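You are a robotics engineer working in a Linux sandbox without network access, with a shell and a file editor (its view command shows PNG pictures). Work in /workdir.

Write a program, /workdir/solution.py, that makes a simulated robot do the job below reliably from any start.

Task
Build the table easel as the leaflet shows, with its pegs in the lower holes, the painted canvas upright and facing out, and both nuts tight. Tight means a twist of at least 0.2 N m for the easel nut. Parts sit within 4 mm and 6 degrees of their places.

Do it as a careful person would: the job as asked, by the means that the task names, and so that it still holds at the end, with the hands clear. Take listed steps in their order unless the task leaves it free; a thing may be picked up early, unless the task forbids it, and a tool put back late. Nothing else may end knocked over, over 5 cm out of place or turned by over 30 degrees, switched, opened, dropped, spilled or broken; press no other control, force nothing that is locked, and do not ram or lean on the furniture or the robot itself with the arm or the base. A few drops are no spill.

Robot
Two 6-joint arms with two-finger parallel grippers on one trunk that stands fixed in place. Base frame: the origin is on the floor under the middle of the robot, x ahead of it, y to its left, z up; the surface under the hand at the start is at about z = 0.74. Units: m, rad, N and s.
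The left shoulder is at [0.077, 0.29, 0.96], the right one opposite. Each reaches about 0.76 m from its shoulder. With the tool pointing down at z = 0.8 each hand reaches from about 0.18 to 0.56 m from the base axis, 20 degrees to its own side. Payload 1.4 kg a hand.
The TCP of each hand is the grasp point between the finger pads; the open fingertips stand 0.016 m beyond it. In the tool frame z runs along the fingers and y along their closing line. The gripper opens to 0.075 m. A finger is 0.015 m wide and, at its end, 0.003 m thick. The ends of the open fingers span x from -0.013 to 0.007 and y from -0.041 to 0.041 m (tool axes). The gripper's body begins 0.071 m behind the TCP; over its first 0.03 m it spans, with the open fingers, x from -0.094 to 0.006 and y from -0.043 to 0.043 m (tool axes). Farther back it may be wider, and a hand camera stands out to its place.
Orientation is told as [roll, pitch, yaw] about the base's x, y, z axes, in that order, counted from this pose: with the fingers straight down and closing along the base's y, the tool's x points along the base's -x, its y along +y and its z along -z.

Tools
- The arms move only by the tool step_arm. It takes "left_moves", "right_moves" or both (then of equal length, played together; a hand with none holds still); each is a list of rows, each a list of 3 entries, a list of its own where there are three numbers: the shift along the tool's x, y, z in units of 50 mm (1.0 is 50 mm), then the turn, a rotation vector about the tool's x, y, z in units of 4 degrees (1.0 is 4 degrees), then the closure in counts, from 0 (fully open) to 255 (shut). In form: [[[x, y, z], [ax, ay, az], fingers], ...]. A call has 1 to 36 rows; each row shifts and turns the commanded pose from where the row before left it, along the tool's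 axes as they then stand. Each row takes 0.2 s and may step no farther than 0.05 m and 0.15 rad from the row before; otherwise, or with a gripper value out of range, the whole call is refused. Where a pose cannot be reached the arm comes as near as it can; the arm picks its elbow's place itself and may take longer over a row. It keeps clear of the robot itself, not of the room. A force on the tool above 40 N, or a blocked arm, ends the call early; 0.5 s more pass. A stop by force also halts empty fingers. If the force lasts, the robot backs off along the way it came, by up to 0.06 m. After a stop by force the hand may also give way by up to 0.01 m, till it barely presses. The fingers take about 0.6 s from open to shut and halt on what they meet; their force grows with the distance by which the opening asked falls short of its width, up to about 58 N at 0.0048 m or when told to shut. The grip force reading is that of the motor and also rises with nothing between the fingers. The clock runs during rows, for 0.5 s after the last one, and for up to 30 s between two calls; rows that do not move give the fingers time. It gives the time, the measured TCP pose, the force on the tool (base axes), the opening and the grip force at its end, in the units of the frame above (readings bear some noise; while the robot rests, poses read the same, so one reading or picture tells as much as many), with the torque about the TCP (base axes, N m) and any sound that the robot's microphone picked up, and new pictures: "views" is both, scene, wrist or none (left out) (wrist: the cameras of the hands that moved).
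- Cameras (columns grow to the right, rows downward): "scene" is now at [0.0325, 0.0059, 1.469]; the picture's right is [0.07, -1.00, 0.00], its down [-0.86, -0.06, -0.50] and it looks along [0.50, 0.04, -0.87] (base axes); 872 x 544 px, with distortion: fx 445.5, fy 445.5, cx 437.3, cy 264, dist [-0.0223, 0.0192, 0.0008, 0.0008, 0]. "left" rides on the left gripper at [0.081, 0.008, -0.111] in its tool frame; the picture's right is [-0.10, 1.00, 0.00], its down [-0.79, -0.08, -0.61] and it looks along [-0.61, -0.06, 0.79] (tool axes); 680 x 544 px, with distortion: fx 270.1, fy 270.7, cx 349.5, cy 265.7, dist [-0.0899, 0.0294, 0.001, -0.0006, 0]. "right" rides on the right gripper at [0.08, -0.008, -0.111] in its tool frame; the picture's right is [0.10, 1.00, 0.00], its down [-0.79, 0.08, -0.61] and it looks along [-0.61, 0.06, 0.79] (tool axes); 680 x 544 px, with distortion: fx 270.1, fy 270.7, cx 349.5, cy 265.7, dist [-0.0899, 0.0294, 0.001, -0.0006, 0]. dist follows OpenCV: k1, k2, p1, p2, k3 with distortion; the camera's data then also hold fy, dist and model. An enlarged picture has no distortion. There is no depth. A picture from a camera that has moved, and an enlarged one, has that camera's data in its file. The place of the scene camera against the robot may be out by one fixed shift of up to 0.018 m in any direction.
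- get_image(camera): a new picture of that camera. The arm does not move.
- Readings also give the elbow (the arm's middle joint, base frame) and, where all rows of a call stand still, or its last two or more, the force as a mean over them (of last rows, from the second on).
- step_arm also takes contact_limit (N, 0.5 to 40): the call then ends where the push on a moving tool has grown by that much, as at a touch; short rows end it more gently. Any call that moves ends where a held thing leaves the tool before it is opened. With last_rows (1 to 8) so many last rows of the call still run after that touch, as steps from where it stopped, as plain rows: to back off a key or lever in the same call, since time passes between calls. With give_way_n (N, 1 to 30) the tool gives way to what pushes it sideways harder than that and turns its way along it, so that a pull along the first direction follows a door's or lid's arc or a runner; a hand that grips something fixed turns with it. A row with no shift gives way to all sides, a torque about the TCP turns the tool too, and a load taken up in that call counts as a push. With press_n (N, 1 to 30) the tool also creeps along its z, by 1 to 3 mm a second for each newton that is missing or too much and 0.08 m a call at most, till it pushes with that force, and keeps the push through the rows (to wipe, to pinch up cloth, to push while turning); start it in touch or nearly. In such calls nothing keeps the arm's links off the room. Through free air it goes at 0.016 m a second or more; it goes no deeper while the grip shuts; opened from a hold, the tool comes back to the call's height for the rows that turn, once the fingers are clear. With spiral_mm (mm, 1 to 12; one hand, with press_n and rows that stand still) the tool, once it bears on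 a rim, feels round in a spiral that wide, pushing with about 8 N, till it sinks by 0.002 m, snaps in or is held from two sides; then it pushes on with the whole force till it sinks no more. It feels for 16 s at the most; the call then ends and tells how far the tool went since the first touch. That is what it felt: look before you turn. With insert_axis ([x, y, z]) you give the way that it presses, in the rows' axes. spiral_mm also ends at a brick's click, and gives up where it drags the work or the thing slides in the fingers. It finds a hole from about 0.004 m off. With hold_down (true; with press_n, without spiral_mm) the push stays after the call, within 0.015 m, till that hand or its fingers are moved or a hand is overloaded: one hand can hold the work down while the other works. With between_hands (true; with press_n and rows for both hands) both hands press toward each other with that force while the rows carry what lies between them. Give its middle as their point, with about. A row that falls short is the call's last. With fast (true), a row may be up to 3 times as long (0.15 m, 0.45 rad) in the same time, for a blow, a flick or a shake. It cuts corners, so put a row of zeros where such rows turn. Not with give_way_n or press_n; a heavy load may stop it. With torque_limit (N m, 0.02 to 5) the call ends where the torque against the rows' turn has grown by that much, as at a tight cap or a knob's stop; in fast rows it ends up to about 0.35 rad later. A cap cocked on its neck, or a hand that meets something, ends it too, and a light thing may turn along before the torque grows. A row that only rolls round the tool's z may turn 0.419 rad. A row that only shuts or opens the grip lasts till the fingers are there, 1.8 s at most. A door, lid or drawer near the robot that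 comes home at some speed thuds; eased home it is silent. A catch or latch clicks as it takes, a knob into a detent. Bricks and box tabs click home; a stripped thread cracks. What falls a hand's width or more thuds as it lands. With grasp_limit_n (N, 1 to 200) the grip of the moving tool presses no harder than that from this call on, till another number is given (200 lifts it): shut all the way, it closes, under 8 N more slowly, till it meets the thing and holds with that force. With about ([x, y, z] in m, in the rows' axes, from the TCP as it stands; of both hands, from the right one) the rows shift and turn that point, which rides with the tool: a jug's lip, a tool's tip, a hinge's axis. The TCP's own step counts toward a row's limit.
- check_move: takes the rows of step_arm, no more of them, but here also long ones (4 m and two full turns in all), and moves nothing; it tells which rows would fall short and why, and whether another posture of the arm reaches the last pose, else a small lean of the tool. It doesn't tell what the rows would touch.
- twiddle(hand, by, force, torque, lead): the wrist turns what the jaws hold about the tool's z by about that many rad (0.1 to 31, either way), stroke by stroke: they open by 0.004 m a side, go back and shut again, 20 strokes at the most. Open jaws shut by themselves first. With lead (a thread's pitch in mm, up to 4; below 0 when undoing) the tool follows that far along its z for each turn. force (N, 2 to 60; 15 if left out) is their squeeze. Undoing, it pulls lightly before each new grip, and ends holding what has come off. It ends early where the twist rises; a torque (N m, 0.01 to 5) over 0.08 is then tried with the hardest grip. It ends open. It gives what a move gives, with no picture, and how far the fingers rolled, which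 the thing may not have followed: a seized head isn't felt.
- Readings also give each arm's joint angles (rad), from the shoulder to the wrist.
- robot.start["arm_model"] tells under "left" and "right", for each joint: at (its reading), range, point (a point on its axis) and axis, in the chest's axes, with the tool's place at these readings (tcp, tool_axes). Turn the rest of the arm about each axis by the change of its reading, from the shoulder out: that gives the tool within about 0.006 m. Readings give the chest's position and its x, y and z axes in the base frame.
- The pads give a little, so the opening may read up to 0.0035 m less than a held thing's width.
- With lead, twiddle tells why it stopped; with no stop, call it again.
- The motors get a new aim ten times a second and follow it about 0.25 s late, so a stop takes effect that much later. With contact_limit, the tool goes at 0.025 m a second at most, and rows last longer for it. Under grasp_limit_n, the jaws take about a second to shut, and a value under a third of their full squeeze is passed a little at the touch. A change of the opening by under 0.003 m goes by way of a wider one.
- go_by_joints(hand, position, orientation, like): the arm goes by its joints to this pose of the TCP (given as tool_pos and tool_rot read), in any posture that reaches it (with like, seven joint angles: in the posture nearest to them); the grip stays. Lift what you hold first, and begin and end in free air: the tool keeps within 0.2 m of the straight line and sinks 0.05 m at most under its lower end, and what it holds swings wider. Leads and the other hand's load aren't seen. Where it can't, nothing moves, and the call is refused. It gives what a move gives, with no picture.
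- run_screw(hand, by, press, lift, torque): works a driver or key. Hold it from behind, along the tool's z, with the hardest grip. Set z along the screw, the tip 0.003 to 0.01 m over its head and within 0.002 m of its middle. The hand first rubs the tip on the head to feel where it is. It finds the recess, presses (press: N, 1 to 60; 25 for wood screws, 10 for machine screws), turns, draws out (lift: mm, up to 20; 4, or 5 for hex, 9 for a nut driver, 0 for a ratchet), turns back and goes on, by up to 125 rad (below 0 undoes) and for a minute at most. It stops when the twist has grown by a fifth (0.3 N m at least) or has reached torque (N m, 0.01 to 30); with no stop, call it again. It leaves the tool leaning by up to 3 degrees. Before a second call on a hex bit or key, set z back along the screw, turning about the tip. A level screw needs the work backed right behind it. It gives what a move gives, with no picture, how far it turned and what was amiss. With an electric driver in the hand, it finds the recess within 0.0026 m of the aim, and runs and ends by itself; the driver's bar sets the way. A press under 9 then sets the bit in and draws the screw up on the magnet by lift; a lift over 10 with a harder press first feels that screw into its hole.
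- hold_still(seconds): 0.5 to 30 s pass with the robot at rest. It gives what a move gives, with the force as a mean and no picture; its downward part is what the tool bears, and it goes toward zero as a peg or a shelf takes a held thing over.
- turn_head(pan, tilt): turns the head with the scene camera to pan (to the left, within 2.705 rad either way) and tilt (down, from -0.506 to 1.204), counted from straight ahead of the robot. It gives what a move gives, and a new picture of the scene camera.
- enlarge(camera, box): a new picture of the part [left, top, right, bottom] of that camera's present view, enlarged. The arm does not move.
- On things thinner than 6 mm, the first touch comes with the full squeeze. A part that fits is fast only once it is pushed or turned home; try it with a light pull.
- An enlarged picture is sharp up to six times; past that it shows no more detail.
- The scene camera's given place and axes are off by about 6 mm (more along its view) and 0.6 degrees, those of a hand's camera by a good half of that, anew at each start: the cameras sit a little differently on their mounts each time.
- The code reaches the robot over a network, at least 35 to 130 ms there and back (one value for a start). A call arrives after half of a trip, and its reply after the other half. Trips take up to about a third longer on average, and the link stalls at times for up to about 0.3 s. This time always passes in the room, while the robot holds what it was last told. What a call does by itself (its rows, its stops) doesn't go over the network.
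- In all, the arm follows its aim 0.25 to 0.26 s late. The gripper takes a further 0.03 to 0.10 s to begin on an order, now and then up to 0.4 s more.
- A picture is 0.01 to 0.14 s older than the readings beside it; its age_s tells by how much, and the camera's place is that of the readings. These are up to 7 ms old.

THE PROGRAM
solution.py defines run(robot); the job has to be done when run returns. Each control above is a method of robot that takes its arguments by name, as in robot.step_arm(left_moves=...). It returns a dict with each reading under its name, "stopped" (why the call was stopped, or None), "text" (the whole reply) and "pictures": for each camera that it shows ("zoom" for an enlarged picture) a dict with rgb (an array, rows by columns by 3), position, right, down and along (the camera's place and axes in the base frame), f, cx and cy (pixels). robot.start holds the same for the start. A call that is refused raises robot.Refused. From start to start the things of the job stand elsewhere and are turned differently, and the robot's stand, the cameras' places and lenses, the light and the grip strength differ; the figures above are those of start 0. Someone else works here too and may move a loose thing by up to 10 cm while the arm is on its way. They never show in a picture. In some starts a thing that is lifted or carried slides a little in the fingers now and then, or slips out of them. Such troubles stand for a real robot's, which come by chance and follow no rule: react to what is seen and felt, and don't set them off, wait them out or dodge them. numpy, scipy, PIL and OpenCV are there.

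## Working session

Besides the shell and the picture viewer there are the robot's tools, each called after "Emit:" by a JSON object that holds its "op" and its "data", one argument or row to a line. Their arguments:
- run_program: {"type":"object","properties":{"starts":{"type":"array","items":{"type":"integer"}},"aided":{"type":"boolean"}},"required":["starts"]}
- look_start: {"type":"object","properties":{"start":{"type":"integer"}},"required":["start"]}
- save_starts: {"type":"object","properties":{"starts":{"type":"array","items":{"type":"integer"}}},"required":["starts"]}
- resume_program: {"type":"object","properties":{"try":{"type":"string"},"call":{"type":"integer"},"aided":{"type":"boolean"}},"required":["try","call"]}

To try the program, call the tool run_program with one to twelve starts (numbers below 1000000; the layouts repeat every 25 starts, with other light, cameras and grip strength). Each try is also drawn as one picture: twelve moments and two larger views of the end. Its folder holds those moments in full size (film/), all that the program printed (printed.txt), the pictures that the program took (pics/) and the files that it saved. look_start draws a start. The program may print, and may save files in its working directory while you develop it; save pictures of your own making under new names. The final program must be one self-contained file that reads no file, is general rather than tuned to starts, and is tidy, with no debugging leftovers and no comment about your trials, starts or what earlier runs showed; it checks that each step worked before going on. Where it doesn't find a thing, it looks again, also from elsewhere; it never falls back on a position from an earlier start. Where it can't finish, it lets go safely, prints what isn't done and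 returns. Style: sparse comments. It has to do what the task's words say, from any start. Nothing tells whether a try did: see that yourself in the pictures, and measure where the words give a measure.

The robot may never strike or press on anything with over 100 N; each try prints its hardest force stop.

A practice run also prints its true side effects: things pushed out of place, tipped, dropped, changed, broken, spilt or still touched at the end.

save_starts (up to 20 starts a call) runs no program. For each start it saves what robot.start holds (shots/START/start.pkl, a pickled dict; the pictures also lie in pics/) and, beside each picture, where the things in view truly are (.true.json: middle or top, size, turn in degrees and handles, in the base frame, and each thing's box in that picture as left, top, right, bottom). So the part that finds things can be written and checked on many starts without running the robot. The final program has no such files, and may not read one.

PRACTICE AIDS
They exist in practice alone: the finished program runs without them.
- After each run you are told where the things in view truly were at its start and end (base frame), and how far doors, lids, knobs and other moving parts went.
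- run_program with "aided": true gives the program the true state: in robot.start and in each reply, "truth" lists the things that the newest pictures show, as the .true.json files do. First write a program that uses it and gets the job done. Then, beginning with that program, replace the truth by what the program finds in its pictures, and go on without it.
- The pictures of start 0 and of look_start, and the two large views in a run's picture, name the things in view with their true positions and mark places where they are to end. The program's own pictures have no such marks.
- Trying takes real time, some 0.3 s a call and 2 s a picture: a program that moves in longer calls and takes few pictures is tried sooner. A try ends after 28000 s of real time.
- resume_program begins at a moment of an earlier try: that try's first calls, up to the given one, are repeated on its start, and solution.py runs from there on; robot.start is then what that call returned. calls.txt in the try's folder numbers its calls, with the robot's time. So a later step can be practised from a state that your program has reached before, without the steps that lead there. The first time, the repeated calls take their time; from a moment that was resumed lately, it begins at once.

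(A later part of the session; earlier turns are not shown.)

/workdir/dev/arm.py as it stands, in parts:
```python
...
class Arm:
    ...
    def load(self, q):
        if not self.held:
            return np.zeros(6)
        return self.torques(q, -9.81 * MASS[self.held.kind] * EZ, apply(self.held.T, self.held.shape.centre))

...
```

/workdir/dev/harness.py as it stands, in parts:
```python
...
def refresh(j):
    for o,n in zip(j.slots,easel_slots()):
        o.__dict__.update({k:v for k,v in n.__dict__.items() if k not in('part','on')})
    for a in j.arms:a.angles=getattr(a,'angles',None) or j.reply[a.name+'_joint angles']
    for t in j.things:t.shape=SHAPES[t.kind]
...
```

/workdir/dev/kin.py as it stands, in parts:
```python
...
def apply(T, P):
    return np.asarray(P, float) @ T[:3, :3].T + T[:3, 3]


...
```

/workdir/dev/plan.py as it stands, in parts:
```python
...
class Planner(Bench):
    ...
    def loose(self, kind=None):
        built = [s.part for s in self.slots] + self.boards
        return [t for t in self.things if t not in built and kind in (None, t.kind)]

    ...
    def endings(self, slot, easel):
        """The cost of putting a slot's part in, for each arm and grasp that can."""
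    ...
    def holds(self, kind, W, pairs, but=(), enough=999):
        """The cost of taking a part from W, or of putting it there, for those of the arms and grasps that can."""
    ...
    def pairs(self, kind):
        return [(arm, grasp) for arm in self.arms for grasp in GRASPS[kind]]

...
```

```bash
cd /workdir; export OMP_NUM_THREADS=1 OPENBLAS_NUM_THREADS=1; cat > /tmp/q2.py <<'E'
import sys;sys.path.insert(0,'/workdir/dev')
from harness import *
j=pickle.load(open('/workdir/runs/027_start5/ck_377.pkl','rb'));refresh(j)
def d(g):return 'p%s x%s z%s'%(np.round(apply(g.T,(-.003,0,.016))*1e3),np.round(g.T[:3,0],2),np.round(g.T[:3,2],2))
for slot in j.slots[7:10]:
    t=time.time();e=j.endings(slot,j.easel);print(slot.kind,len(e),time.time()-t)
    for (a,g),c in sorted(e.items(),key=lambda k:k[1])[:14]:print('  ',a.name,d(g),'%.2f'%c)
    p=j.loose(slot.kind)[0];h=j.holds(slot.kind,p.world,j.pairs(slot.kind),[p]);print(' src',len(h),len(j.holds(slot.kind,p.world,e,[p])))
    for (a,g),c in sorted(h.items(),key=lambda k:k[1]+k[0][1].cost)[:5]:print('  ',a.name,d(g),'%.2f'%c)
E
python /tmp/q2.py
```

```text
ledge 1 0.11021590232849121
   left p[-60.  -9.   8.] x[0.64 0.   0.77] z[ 0.77  0.   -0.64] 1.53
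 src 32 0
   left p[ 0. -9.  4.] x[ 0.97  0.   -0.26] z[-0.26  0.   -0.97] 0.16
   left p[ 0. -9.  6.] x[ 0.87  0.   -0.5 ] z[-0.5   0.   -0.87] 0.08
   left p[30. -9.  4.] x[ 0.97  0.   -0.26] z[-0.26  0.   -0.97] 0.23
   left p[ 0. -9.  7.] x[ 0.77  0.   -0.64] z[-0.64  0.   -0.77] 0.07
   left p[30. -9.  6.] x[ 0.87  0.   -0.5 ] z[-0.5   0.   -0.87] 0.07
canvas 23 0.20133042335510254
   left p[  1.   0. 106.] x[-0.98  0.   -0.17] z[ 0.17  0.   -0.98] 0.35
   left p[  3.   0. 106.] x[-0.94  0.   -0.34] z[ 0.34  0.   -0.94] 0.42
   left p[-14.   0. 106.] x[-0.98  0.   -0.17] z[ 0.17  0.   -0.98] 0.50
   left p[-15.   0. 106.] x[-1.  0.  0.] z[ 0.  0. -1.] 0.53
   left p[-12.   0. 106.] x[-0.94  0.   -0.34] z[ 0.34  0.   -0.94] 0.57
   left p[ 18.   0. 106.] x[-0.94  0.   -0.34] z[ 0.34  0.   -0.94] 0.58
   left p[  4.   0. 107.] x[-0.87  0.   -0.5 ] z[ 0.5   0.   -0.87] 0.62
   left p[-29.   0. 106.] x[-0.98  0.   -0.17] z[ 0.17  0.   -0.98] 0.65
   right p[  4.   0. 107.] x[-0.87  0.   -0.5 ] z[ 0.5   0.   -0.87] 0.66
   left p[-30.   0. 106.] x[-1.  0.  0.] z[ 0.  0. -1.] 0.67
   right p[-12.   0. 106.] x[-0.94  0.   -0.34] z[ 0.34  0.   -0.94] 0.69
   left p[ 19.   0. 107.] x[-0.87  0.   -0.5 ] z[ 0.5   0.   -0.87] 0.77
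   right p[ 19.   0. 107.] x[-0.87  0.   -0.5 ] z[ 0.5   0.   -0.87] 0.82
   left p[ 34.   0. 107.] x[-0.87  0.   -0.5 ] z[ 0.5   0.   -0.87] 0.93
 src 717 32
   right p[-18.   0. 106.] x[-0.94  0.    0.34] z[-0.34  0.   -0.94] 0.16
   right p[-33.   0. 106.] x[-0.94  0.    0.34] z[-0.34  0.   -0.94] 0.16
   right p[-19.   0. 107.] x[-0.87  0.    0.5 ] z[-0.5   0.   -0.87] 0.30
   right p[-34.   0. 107.] x[ 0.87  0.   -0.5 ] z[-0.5   0.   -0.87] 0.17
   right p[  0.   2. 106.] x[-1.  0.  0.] z[ 0.    0.14 -0.99] 0.53
head 66 0.2949395179748535
   left p[ 0. -8.  4.] x[-0.97  0.   -0.26] z[ 0.26  0.   -0.97] 0.23
   left p[ 0. -8.  6.] x[-0.87  0.   -0.5 ] z[ 0.5   0.   -0.87] 0.33
   left p[-25.  -8.   4.] x[-0.97  0.   -0.26] z[ 0.26  0.   -0.97] 0.41
   left p[25. -8.  4.] x[-0.97  0.   -0.26] z[ 0.26  0.   -0.97] 0.45
   left p[ 0. -8.  7.] x[-0.77  0.   -0.64] z[ 0.64  0.   -0.77] 0.52
   left p[-25.  -8.   6.] x[-0.87  0.   -0.5 ] z[ 0.5   0.   -0.87] 0.53
   left p[25. -8.  6.] x[-0.87  0.   -0.5 ] z[ 0.5   0.   -0.87] 0.54
   right p[ 0. -8.  7.] x[-0.77  0.   -0.64] z[ 0.64  0.   -0.77] 0.57
   left p[-50.  -8.   4.] x[-0.97  0.   -0.26] z[ 0.26  0.   -0.97] 0.70
   left p[-25.  -8.   7.] x[-0.77  0.   -0.64] z[ 0.64  0.   -0.77] 0.72
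   left p[25. -8.  7.] x[-0.77  0.   -0.64] z[ 0.64  0.   -0.77] 0.72
   right p[-25.  -8.   6.] x[-0.87  0.   -0.5 ] z[ 0.5   0.   -0.87] 0.74
   right p[-25.  -8.   7.] x[-0.77  0.   -0.64] z[ 0.64  0.   -0.77] 0.75
   left p[ 0. -8.  8.] x[-0.64  0.   -0.77] z[ 0.77  0.   -0.64] 0.76
 src 65 18
   left p[ 0. -8.  2.] x[-1.  0.  0.] z[ 0.  0. -1.] 0.15
   left p[ 0. -8.  4.] x[-0.97  0.    0.26] z[-0.26  0.   -0.97] 0.11
   left p[ 0. -8.  4.] x[ 0.97  0.   -0.26] z[-0.26  0.   -0.97] 0.11
   left p[ 0. -8.  4.] x[-0.97  0.   -0.26] z[ 0.26  0.   -0.97] 0.25
   left p[25. -8.  2.] x[-1.  0.  0.] z[ 0.  0. -1.] 0.13
```

```bash
cd /workdir; ls; ls dev; wc -l dev/*.py; ls runs | tail -8
```

```text
dev
pics
runs
shots
solution.py
start0
__pycache__
arm.py
belief.py
bench.py
body.py
dims.py
explore.py
find.py
geom.py
handle.py
harness.py
job.py
kin.py
mock.py
parts.py
plan.py
resume.txt
sh.py
truth.py
util.py
vision.py
vision_old.py
   238 dev/arm.py
   107 dev/belief.py
   156 dev/bench.py
    85 dev/body.py
    50 dev/dims.py
    33 dev/explore.py
   134 dev/find.py
   159 dev/geom.py
   206 dev/handle.py
    52 dev/harness.py
   319 dev/job.py
   149 dev/kin.py
    27 dev/mock.py
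    23 dev/parts.py
   313 dev/plan.py
     6 dev/sh.py
    15 dev/truth.py
    38 dev/util.py
   266 dev/vision.py
   289 dev/vision_old.py
  2665 total
021_start5
022_start5
023_start5
024_start5
025_start5
026_start5
027_start5
marks.txt
```

```bash
cd /workdir/dev; cat parts.py plan.py
```

```text
from geom import *

TABLE = 0.74
LEAN = rx(-math.radians(10))
SOCKET = pose(LEAN, (0, 0, 0.018))

SHAPES = {
    'rail': Shape([(-100, 100, -15, 15, 0, 18)], [(-76.5, -43.5, -15, 15, 9, 18), (43.5, 76.5, -15, 15, 9, 18)]),
    'foot': Shape([(-16, 16, -64, 111, 0, 18)], [(-16, 16, 45.3, 76.3, 0, 9)],
                  parts=[(SOCKET, Shape([(-15, 15, -12.7, 12.7, -6, 32.3)], [(-9.5, 9.5, -6.5, 6.5, -6, 32.3)]))],
                  lines=[((-15, y, 18), (15, y, 18)) for y in (-12.9, 12.9)]),
    'upright': Shape([(-9, 9, -6, 6, 0, 212.3)], rods=[((0, 0, 212.3), (0, 0, 233), 2.8, 1)],
                     rims=[((0, y, z), EY, 3.2) for z in (62, 87) for y in (-6, 6)]),
    'peg': Shape(rods=[((0, -22.2, 0), (0, 0, 0), 6.5, 0, 1), ((0, 0, 0), (0, 12, 0), 3)]),
    'ledge': Shape([(-100, 100, -32.4, 13.6, 0, 12.6), (-100, 100, -32.4, -25.5, 12.6, 20.5)],
                   [(-70, -50, -6.7, 6.7, 0, 12.6), (50, 70, -6.7, 6.7, 0, 12.6)]),
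    'canvas': Shape([(-90, 90, -7, 7, 0, 129)]),
    'head': Shape([(-85, 85, -30, 14, 0, 12.5), (-85, 85, -30, -25.5, -8, 0)], rims=[((x, 0, 12.5), EZ, 3.75) for x in (-60, 60)]),
    'nut': Shape(rods=[((0, 0, 4), (0, 0, 14), 13, 0, 1)], rims=[((0, 0, 14), EZ, 3.3)], hulls=[prism(0 * EZ, 4 * EZ, 7)]),
    'canvas board': Shape([(-120, 120, -150, 150, 0, 6)] + [(x - 11, x + 11, y - 4.5, y + 4.5, 6, 36) for x in (-51, 51) for y in (105.5, 130.5)]),
    'upright board': Shape([(-130, 130, -150, 150, 0, 6)] + [(x - 5, x + 5, -137, 76, 6, 14) for x in (-55, 55)]
                           + [(x - 4.5, x + 4.5, 102, 142, 6, 15) for x in (-35, 35)]),
}
import copy
from bench import *

PADDING = np.r_[np.tile((0.016 - FINGER[:, 2]) * 0.035, 2), np.full(len(PALM), 0.004)]
NEVER = math.inf
PLATE = (SAME, Shape([(-300, 170, -431, 431, 788, 860)]))


class Grasp:
    """A tool pose T in a part's frame that has the point (mm) between the pads, depth mm along the fingers."""

    def __init__(self, point, close, down, tilt, width, cost=0., depth=16., spare=14.):
        R = np.array([np.cross(close, down), close, down]).T @ ry(math.radians(tilt))
        self.T = pose(R, np.array(point) / 1000 - R @ (-0.003, 0, depth / 1000))
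        self.width, self.open, self.cost = width / 1000, (width + spare) / 1000, cost + (tilt / 60) ** 2
        self.final, self.skew = self, 0.

    def askew(self, pivot, turn, wider):
        """This grasp turned about a point (mm): a pinch that lines the part up with the pads once it is free."""
        other = copy.copy(self)
        other.skew = math.radians(np.linalg.norm(turn))
        other.T = mm(*pivot) @ pose(rot(np.radians(turn))) @ inv(mm(*pivot)) @ self.T
        other.open, other.cost = self.open + wider / 1000, self.cost + 3 * other.skew
        return other


def from_above(spots, close, width, low, tilts=(0, 15, 30, 40, 50, 60)):
    return [Grasp((x, y, low + 7 * abs(math.sin(math.radians(a)))), c * close, -EZ, a, width, cost)
            for x, y, cost in spots for c in (1, -1) for a in sorted({s * a for a in tilts for s in (1, -1)})]


def both_sides(spots, y=0.):
    return list(dict.fromkeys((s * x, y, cost) for x, cost in spots for s in (1, -1)))


GRASPS = {
    'rail': from_above(both_sides([(0, 0), (28, 0.2), (88, 0.8)]), EY, 30, 4),
    'foot': from_above([(0, 30, 0), (0, -30, 0.8), (0, -52, 1.2), (0, 96, 0.6)], EX, 32, 4),
    'ledge': from_above(both_sides([(0, 0), (30, 0.2), (60, 0.5), (80, 0.7), (89, 0.8)], -9.4), EY, 46, 2.5),
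    'head': from_above(both_sides([(0, 0), (25, 0.2), (50, 0.5), (74, 0.9)], -8), EY, 44, 2.5),
    'nut': [g for a in np.arange(0, 3.1, np.pi / 12) for g in from_above([(0, 0, 0)], rz(a) @ EY, 26, 3.5, (0, 12, 24, 36, 48))],
    'upright': [Grasp((0, 0, z), c * EX, d * EY, a, 18, abs(z - 95) / 100, 7) for z in (75, 95, 120, 145) for c in (1, -1) for d in (1, -1)
                for a in range(-40, 41, 10)],
    'peg': from_above([(0, -10, 0), (0, -13, 0.2)], EX, 13, -3.2, (0, 15, 25, 35, 42, 50)),
    'canvas': [Grasp((x, 0, 114), c * EY, -EZ, a, 14, abs(x) / 100, 8, 10) for x in (-84, -30, -15, 0, 15, 30, 84) for c in (1, -1)
               for a in range(-70, 71, 10)],
}
PRESSES = [g for a in np.arange(0, 3.1, np.pi / 6)
           for g in from_above([(0, 60.8, 0), (0, 40, 0.1), (0, 24, 0.3), (0, 92, 0.7), (0, -45, 0.5)], rz(a) @ EY, 0, 18, (0, 15, 30, 45))]
PINCHES = {g: [g.askew((0, 0, 117), b * EX, 8 + b * 0.35) for b in (8, 16, 24, 32, 38, 44, 50)] for g in GRASPS['canvas']}


class Room:
    """What an arm has to keep clear of: solids and, if given, the other arm's balls."""

    def __init__(self, arm, solids, other=None):
        self.arm, self.solids, self.other = arm, list(solids), other

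    def gap(self, q, opening, load=None, limit=0.04):
        """The least distance of the arm, and of the balls that it carries, from the room and from itself."""
        arm, own = self.arm, hand_balls(opening)
        own[:, 3] += PADDING
        own = own if load is None else np.vstack([own, load])
        hand = moved(arm.pose(q), own)
        links = moved(arm.base.T, link_balls(arm.side, q)) + (0, 0, 0, 0.006)
        balls = np.vstack([hand, links])
        least = ball_gap(hand, links[:12], clearance(balls, self.solids, limit))
        if hand[:, 0].min() < 0.26:
            least = clearance(np.vstack([moved(fk(arm.side, q - arm.zero.q), own), links[10:]]), [PLATE], least, 0)
        return least if self.other is None else ball_gap(balls, self.other, least + 0.008) - 0.008

    def cost(self, T, opening, load=None, least=0.0012):
        """How awkward a tool pose is."""
        q = self.arm.solve(T, 0.035)
        if q is None:
            return NEVER
        gap = self.gap(q, opening, load, 0.004)
        if gap < least:
            return NEVER
        margin = min((q - LOW).min(), (HIGH - q).min(), (q[2] + 1.33) * 0.4)
        return 0.04 / margin + max(0, 0.003 - gap) * 300

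    def way_out(self, T, opening, load=None, far=0.045, ways=None):
        """A pose that the tool can back off to in a straight line, or None."""
        for way in ways or (unit(EZ - T[:3, 2]), EZ, -T[:3, 2], unit(0.4 * EZ - T[:3, 2] * (1, 1, 0))):
            if all(self.cost(shift(*way * far * k) @ T, opening, load, least) < NEVER for k, least in ((1, 0.0035), (0.6, 0.001), (0.3, 0.001))):
                return shift(*way * far) @ T
        return None

    def route(self, start, goal, opening, load=None):
        """Joint angles that lead from start to goal with room to spare, or None."""
        ends = [(q, self.gap(q, opening, load)) for q in (start, goal)]

        def spare(q):
            need = min([0.028] + [g - max(0.001, 0.3 * g) + 0.12 * np.abs(q - end) @ LEVER for end, g in ends])
            return self.gap(q, opening, load, 0.07) - need

        def free(a, b):
            length, at = np.abs(b - a) @ LEVER, 0.
            while at < length:
                room = spare(a + (b - a) * at / length)
                if room < 0:
                    return False
                at += max(room, 0.004) + 0.004
            return True

        if free(start, goal):
            return [start, goal]
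        rng = np.random.default_rng(0)
        trees = [[(start, None)], [(goal, None)]]
        low, high = np.maximum(LOW + 0.1, (-1.7, -0.9, -1.2, -2.6, -9, -9)), np.minimum(HIGH - 0.1, (1.7, 1.2, 9, 9, 9, 9))
        for k in range(500):
            grown, other = trees[k % 2], trees[1 - k % 2]
            aim = grown[rng.integers(len(grown))][0] + rng.normal(0, 0.25, 6) + (0, -0.25, 0, 0, 0, 0) if k % 6 < 4 else rng.uniform(low, high)
            aim = np.clip(aim, np.minimum(low, grown[0][0]), np.maximum(high, grown[0][0]))
            near = min(grown, key=lambda n: np.abs(n[0] - aim) @ LEVER)
            aim = near[0] + (aim - near[0]) * min(1, 0.3 / (np.abs(aim - near[0]) @ LEVER + 1e-9))
            if spare(aim) < 0 or not free(near[0], aim):
                continue
            grown.append((aim, near))
            meet = min(other, key=lambda n: np.abs(n[0] - aim) @ LEVER)
            if free(aim, meet[0]):
                halves = [[], []]
                for half, node in ((halves[k % 2], grown[-1]), (halves[1 - k % 2], meet)):
                    while node:
                        half.append(node[0])
                        node = node[1]
                return self.shortened(halves[0][::-1] + halves[1], free)
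        return None

    @staticmethod
    def shortened(path, free):
        for _ in range(3):
            dense = [q for a, b in zip(path, path[1:]) for q in (a, (2 * a + b) / 3, (a + 2 * b) / 3)] + path[-1:]
            path, k = dense[:1], 0
            while k < len(dense) - 1:
                k = next((j for j in range(len(dense) - 1, k + 1, -1) if free(dense[k], dense[j])), k + 1)
                path.append(dense[k])
            path = path[::-1]
        return path[::-1]


def carried(kind, T):
    """The balls of a part that the tool holds at T in the part's frame."""
    return moved(inv(T), SKIN[kind])


FEET = [mm(x, -60.8) for x in (60, -60)]
FLOOR = SOCKET @ mm(z=4.6)
MIDDLE = mm(0, -60.8) @ FLOOR
HALF_TURN = pose(rz(np.pi))


class Slot:
    """A part's place T in the easel's frame, the slots that it goes on, and the shifts (mm, own axes) by which it comes there.

    The part meets them at its point key, mouth mm before it is home."""

    def __init__(self, kind, T, shifts, on=(), key=(0, 0, 0), mouth=0., span=0.1, turns=(SAME,)):
        self.kind, self.T, self.shifts, self.on, self.turns, self.part = kind, T, [mm(*s) for s in shifts], on, turns, None
        self.key, self.mouth, self.span = mm(*key) @ pose(rx(np.pi / 2 * (kind == 'peg'))), mouth / 1000, span

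    def cost(self, room, easel, T, opening):
        """How awkward it is to put the part in with the tool at T in its frame."""
        W = easel @ self.T
        if any(room.arm.solve(W @ s @ T, 0.035) is None for s in self.shifts + [SAME]):
            return NEVER
        room = Room(room.arm, room.solids + [(W, SHAPES[self.kind])], room.other)
        cost = room.cost(W @ T, opening)
        if cost == NEVER or room.way_out(W @ T, opening, far=0.03) is None:
            return NEVER
        room.solids.pop()
        return max([cost] + [room.cost(W @ s @ T, opening - 0.008) for s in self.shifts])


def easel_slots():
    either, rolls = (SAME, HALF_TURN), [pose(ry(a)) for a in np.radians(np.arange(-75, 46, 15))]
    rail = Slot('rail', SAME, [(0, 0, 30)], turns=either)
    feet = [Slot('foot', T, [(0, 0, 36), (0, 0, 18)], [rail], (0, 60.8, 9), 9, 0.11) for T in FEET]
    uprights = [Slot('upright', f.T @ FLOOR, [(0, 0, 48), (0, 0, 25)], [f], (0, 0, 0), 27.7, 0.1, either) for f in feet]
    pegs = [Slot('peg', u.T @ mm(0, -6, 62), [(0, -32, 0), (0, -14, 0)], [u], (0, 12, 0), 13, 0.07, rolls) for u in uprights]
    ledge = Slot('ledge', MIDDLE @ mm(z=68.5), [(0, 0, z) for z in (178, 150, 120, 90, 60, 30)], uprights, (0, 0, 0), 143.8, 0.17)
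    canvas = Slot('canvas', MIDDLE @ mm(0, -13, 81.1), [(0, -16, 24), (0, -6, 12)], [ledge], (0, 0, 0), 8, 0.2)
    head = Slot('head', MIDDLE @ mm(z=212.3), [(0, 0, 40), (0, 0, 18)], uprights, (0, 0, 0), 20.7, 0.16)
    nuts = [Slot('nut', u.T @ mm(z=224.8), [(0, 0, 24)], [u], (0, 0, 0), 8.2, 0.07) for u in uprights]
    return [rail, *feet, *uprights, *pegs, ledge, canvas, head, *nuts]


SITE = Shape([(-118, 118, -143, 68, 0, 60)])
RESTING = {'head': mm(z=2.6) @ pose(rx(-0.2)), 'peg': mm(z=6.5), 'upright': mm(z=6) @ LYING}


class Planner(Bench):
    """Chooses the easel's site, grasps, and places to put things down."""

    def __init__(self, robot):
        super().__init__(robot)
        self.slots, self.site = easel_slots(), None

    @property
    def easel(self):
        return self.slots[0].part.world if self.slots[0].part else self.site

    def solids(self, but=()):
        return [t.solid for t in self.things if t not in but] + self.fixtures

    def room(self, arm, but=()):
        return Room(arm, self.solids(list(but) + [arm.held]), self.other(arm).balls())

    def loose(self, kind=None):
        built = [s.part for s in self.slots] + self.boards
        return [t for t in self.things if t not in built and kind in (None, t.kind)]

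    def built_before(self, slot, easel):
        solids = [(easel @ s.T, SHAPES[s.kind]) for s in self.slots[:self.slots.index(slot)]]
        return solids + [t.solid for t in self.boards + self.loose('canvas') * (slot.kind != 'canvas')] + self.fixtures

    def endings(self, slot, easel):
        """The cost of putting a slot's part in, for each arm and grasp that can."""
        found = {}
        for arm in self.arms:
            room = Room(arm, self.built_before(slot, easel))
            for grasp in GRASPS[slot.kind]:
                cost = min(slot.cost(room, easel, turn @ grasp.T, grasp.open - 0.004) for turn in slot.turns)
                if cost < NEVER:
                    found[arm, grasp] = cost + grasp.cost
        return found

    def holds(self, kind, W, pairs, but=(), enough=999):
        """The cost of taking a part from W, or of putting it there, for those of the arms and grasps that can."""
        found, around = {}, self.solids(but)
        for arm, final in pairs:
            for grasp in [final] + PINCHES.get(final, []):
                T = W @ grasp.T
                if T[2, 2] > -0.2 or arm.solve(T, 0.035) is None:
                    continue
                room = Room(arm, around + [(W, SHAPES[kind])])
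                cost = room.cost(T, grasp.open)
                if cost < NEVER and room.way_out(T, grasp.open) is not None and self.lift(Room(arm, around), kind, W, grasp) is not None:
                    found[arm, grasp] = cost + grasp.cost - final.cost
            if len(found) >= enough:
                break
        return found

    @staticmethod
    def lift(room, kind, W, grasp):
        """Where the tool can go with a part that it has gripped at W, or None."""
        T = W @ grasp.T
        if kind == 'canvas':
            return next((up for up in [shift(z=0.042) @ T] if room.cost(up, grasp.width) < NEVER), None)
        for way in (EZ, unit(2 * EZ - T[:3, 2] * (1, 1, 0)), unit(EZ - 2 * T[:3, 2] * (1, 1, 0))):
            if all(room.cost(shift(*way * far) @ T, grasp.width, carried(kind, grasp.T), least) < NEVER
                   for far, least in ((0.035, 0.003), (0.018, -0.002))):
                return shift(*way * 0.035) @ T
        return None

    def places(self, part):
        """Poses at which a part would lie flat and free, outside the site."""
        shape, chart = part.shape, self.table
        X = chart.place(np.indices(Chart.SIZE).transpose(1, 2, 0))

        def cover(T, points):
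            mask = np.zeros(Chart.SIZE, np.uint8)
            hull = cv2.convexHull(((apply(T, points)[:, :2] - Chart.LOW) / Chart.CELL)[:, ::-1].astype(np.int32))
            return cv2.fillConvexPoly(mask, hull, 1) > 0

        taken = cover(self.easel, SITE.points)
        for thing in self.things:
            for hull in thing.shape.hulls[thing in self.boards:] if thing is not part else ():
                taken |= cover(thing.world, hull)
        on_boards = [cover(b.world, b.shape.points) for b in self.boards]
        levels = [(TABLE, self.clear & ~on_boards[0] & ~on_boards[1] & (X[..., 0] > self.edge + 0.012))]
        levels += [(TABLE + 0.006, on) for on in on_boards]
        rest = RESTING.get(part.kind, SAME)
        rest = shift(*-apply(rest, shape.centre) * (1, 1, 0)) @ rest
        outline = apply(rest, SKIN[part.kind][::3, :3])
        grid = np.stack(np.meshgrid(np.arange(0.24, 0.63, 0.015), np.arange(-0.58, 0.5, 0.015), [0]), -1).reshape(-1, 3)
        apart, found = cv2.distanceTransform((~taken).astype(np.uint8), cv2.DIST_L2, 3) * Chart.CELL, []
        for z, level in levels:
            inside = cv2.distanceTransform(level.astype(np.uint8), cv2.DIST_L2, 3) * Chart.CELL
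            spots = grid[np.minimum(inside, apart)[chart.cells(grid)] > 0.016]
            for yaw in np.radians(np.arange(0, 1 if part.kind == 'nut' else 360, 15)) if len(spots) else ():
                at = chart.cells(spots[:, None] + outline @ rz(yaw).T)
                room = np.minimum(inside[at].min(1) + 0.004, apart[at].min(1))
                found += [(r, pose(rz(yaw), p + z * EZ) @ rest) for p, r in zip(spots, room) if r > 0.01]
        return found

    def stopover(self, part, starts, endings):
        """The best place to put a part down, with the arm and grasp that take it there, or None."""
        places, rng = self.places(part), np.random.default_rng(1)
        firsts = sorted(starts, key=lambda k: starts[k] + k[1].cost)
        seconds = sorted(endings, key=endings.get)
        best, count = (NEVER, None), 0
        for k in np.argsort([rng.random() - 15 * min(room, 0.03) for room, _ in places])[:700]:
            room, W = places[k]
            if not any(arm.solve(W @ grasp.T) is not None for arm, grasp in firsts[:40]):
                continue
            onward = self.holds(part.kind, W, seconds[:40], [part], 3)
            there = self.holds(part.kind, W, firsts[:40], [part], 3) if onward else {}
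            for pair, cost in there.items():
                cost += starts[pair] + pair[1].cost + min(c + endings[k] for k, c in onward.items()) + 1.5 / len(onward) + 0.008 / room
                cost += np.linalg.norm(W[:3, 3] - part.world[:3, 3])
                best = min(best, (cost, (*pair, W)), key=lambda b: b[0])
            count += bool(there)
            if count >= 12:
                break
        return best[1]

    def pairs(self, kind):
        return [(arm, grasp) for arm in self.arms for grasp in GRASPS[kind]]

    def blockers(self, easel):
        return [t for t in self.loose() if clearance(moved(t.world, SKIN[t.kind]) + (0, 0, 0.01, 0), [(easel, SITE)]) < 0]
```

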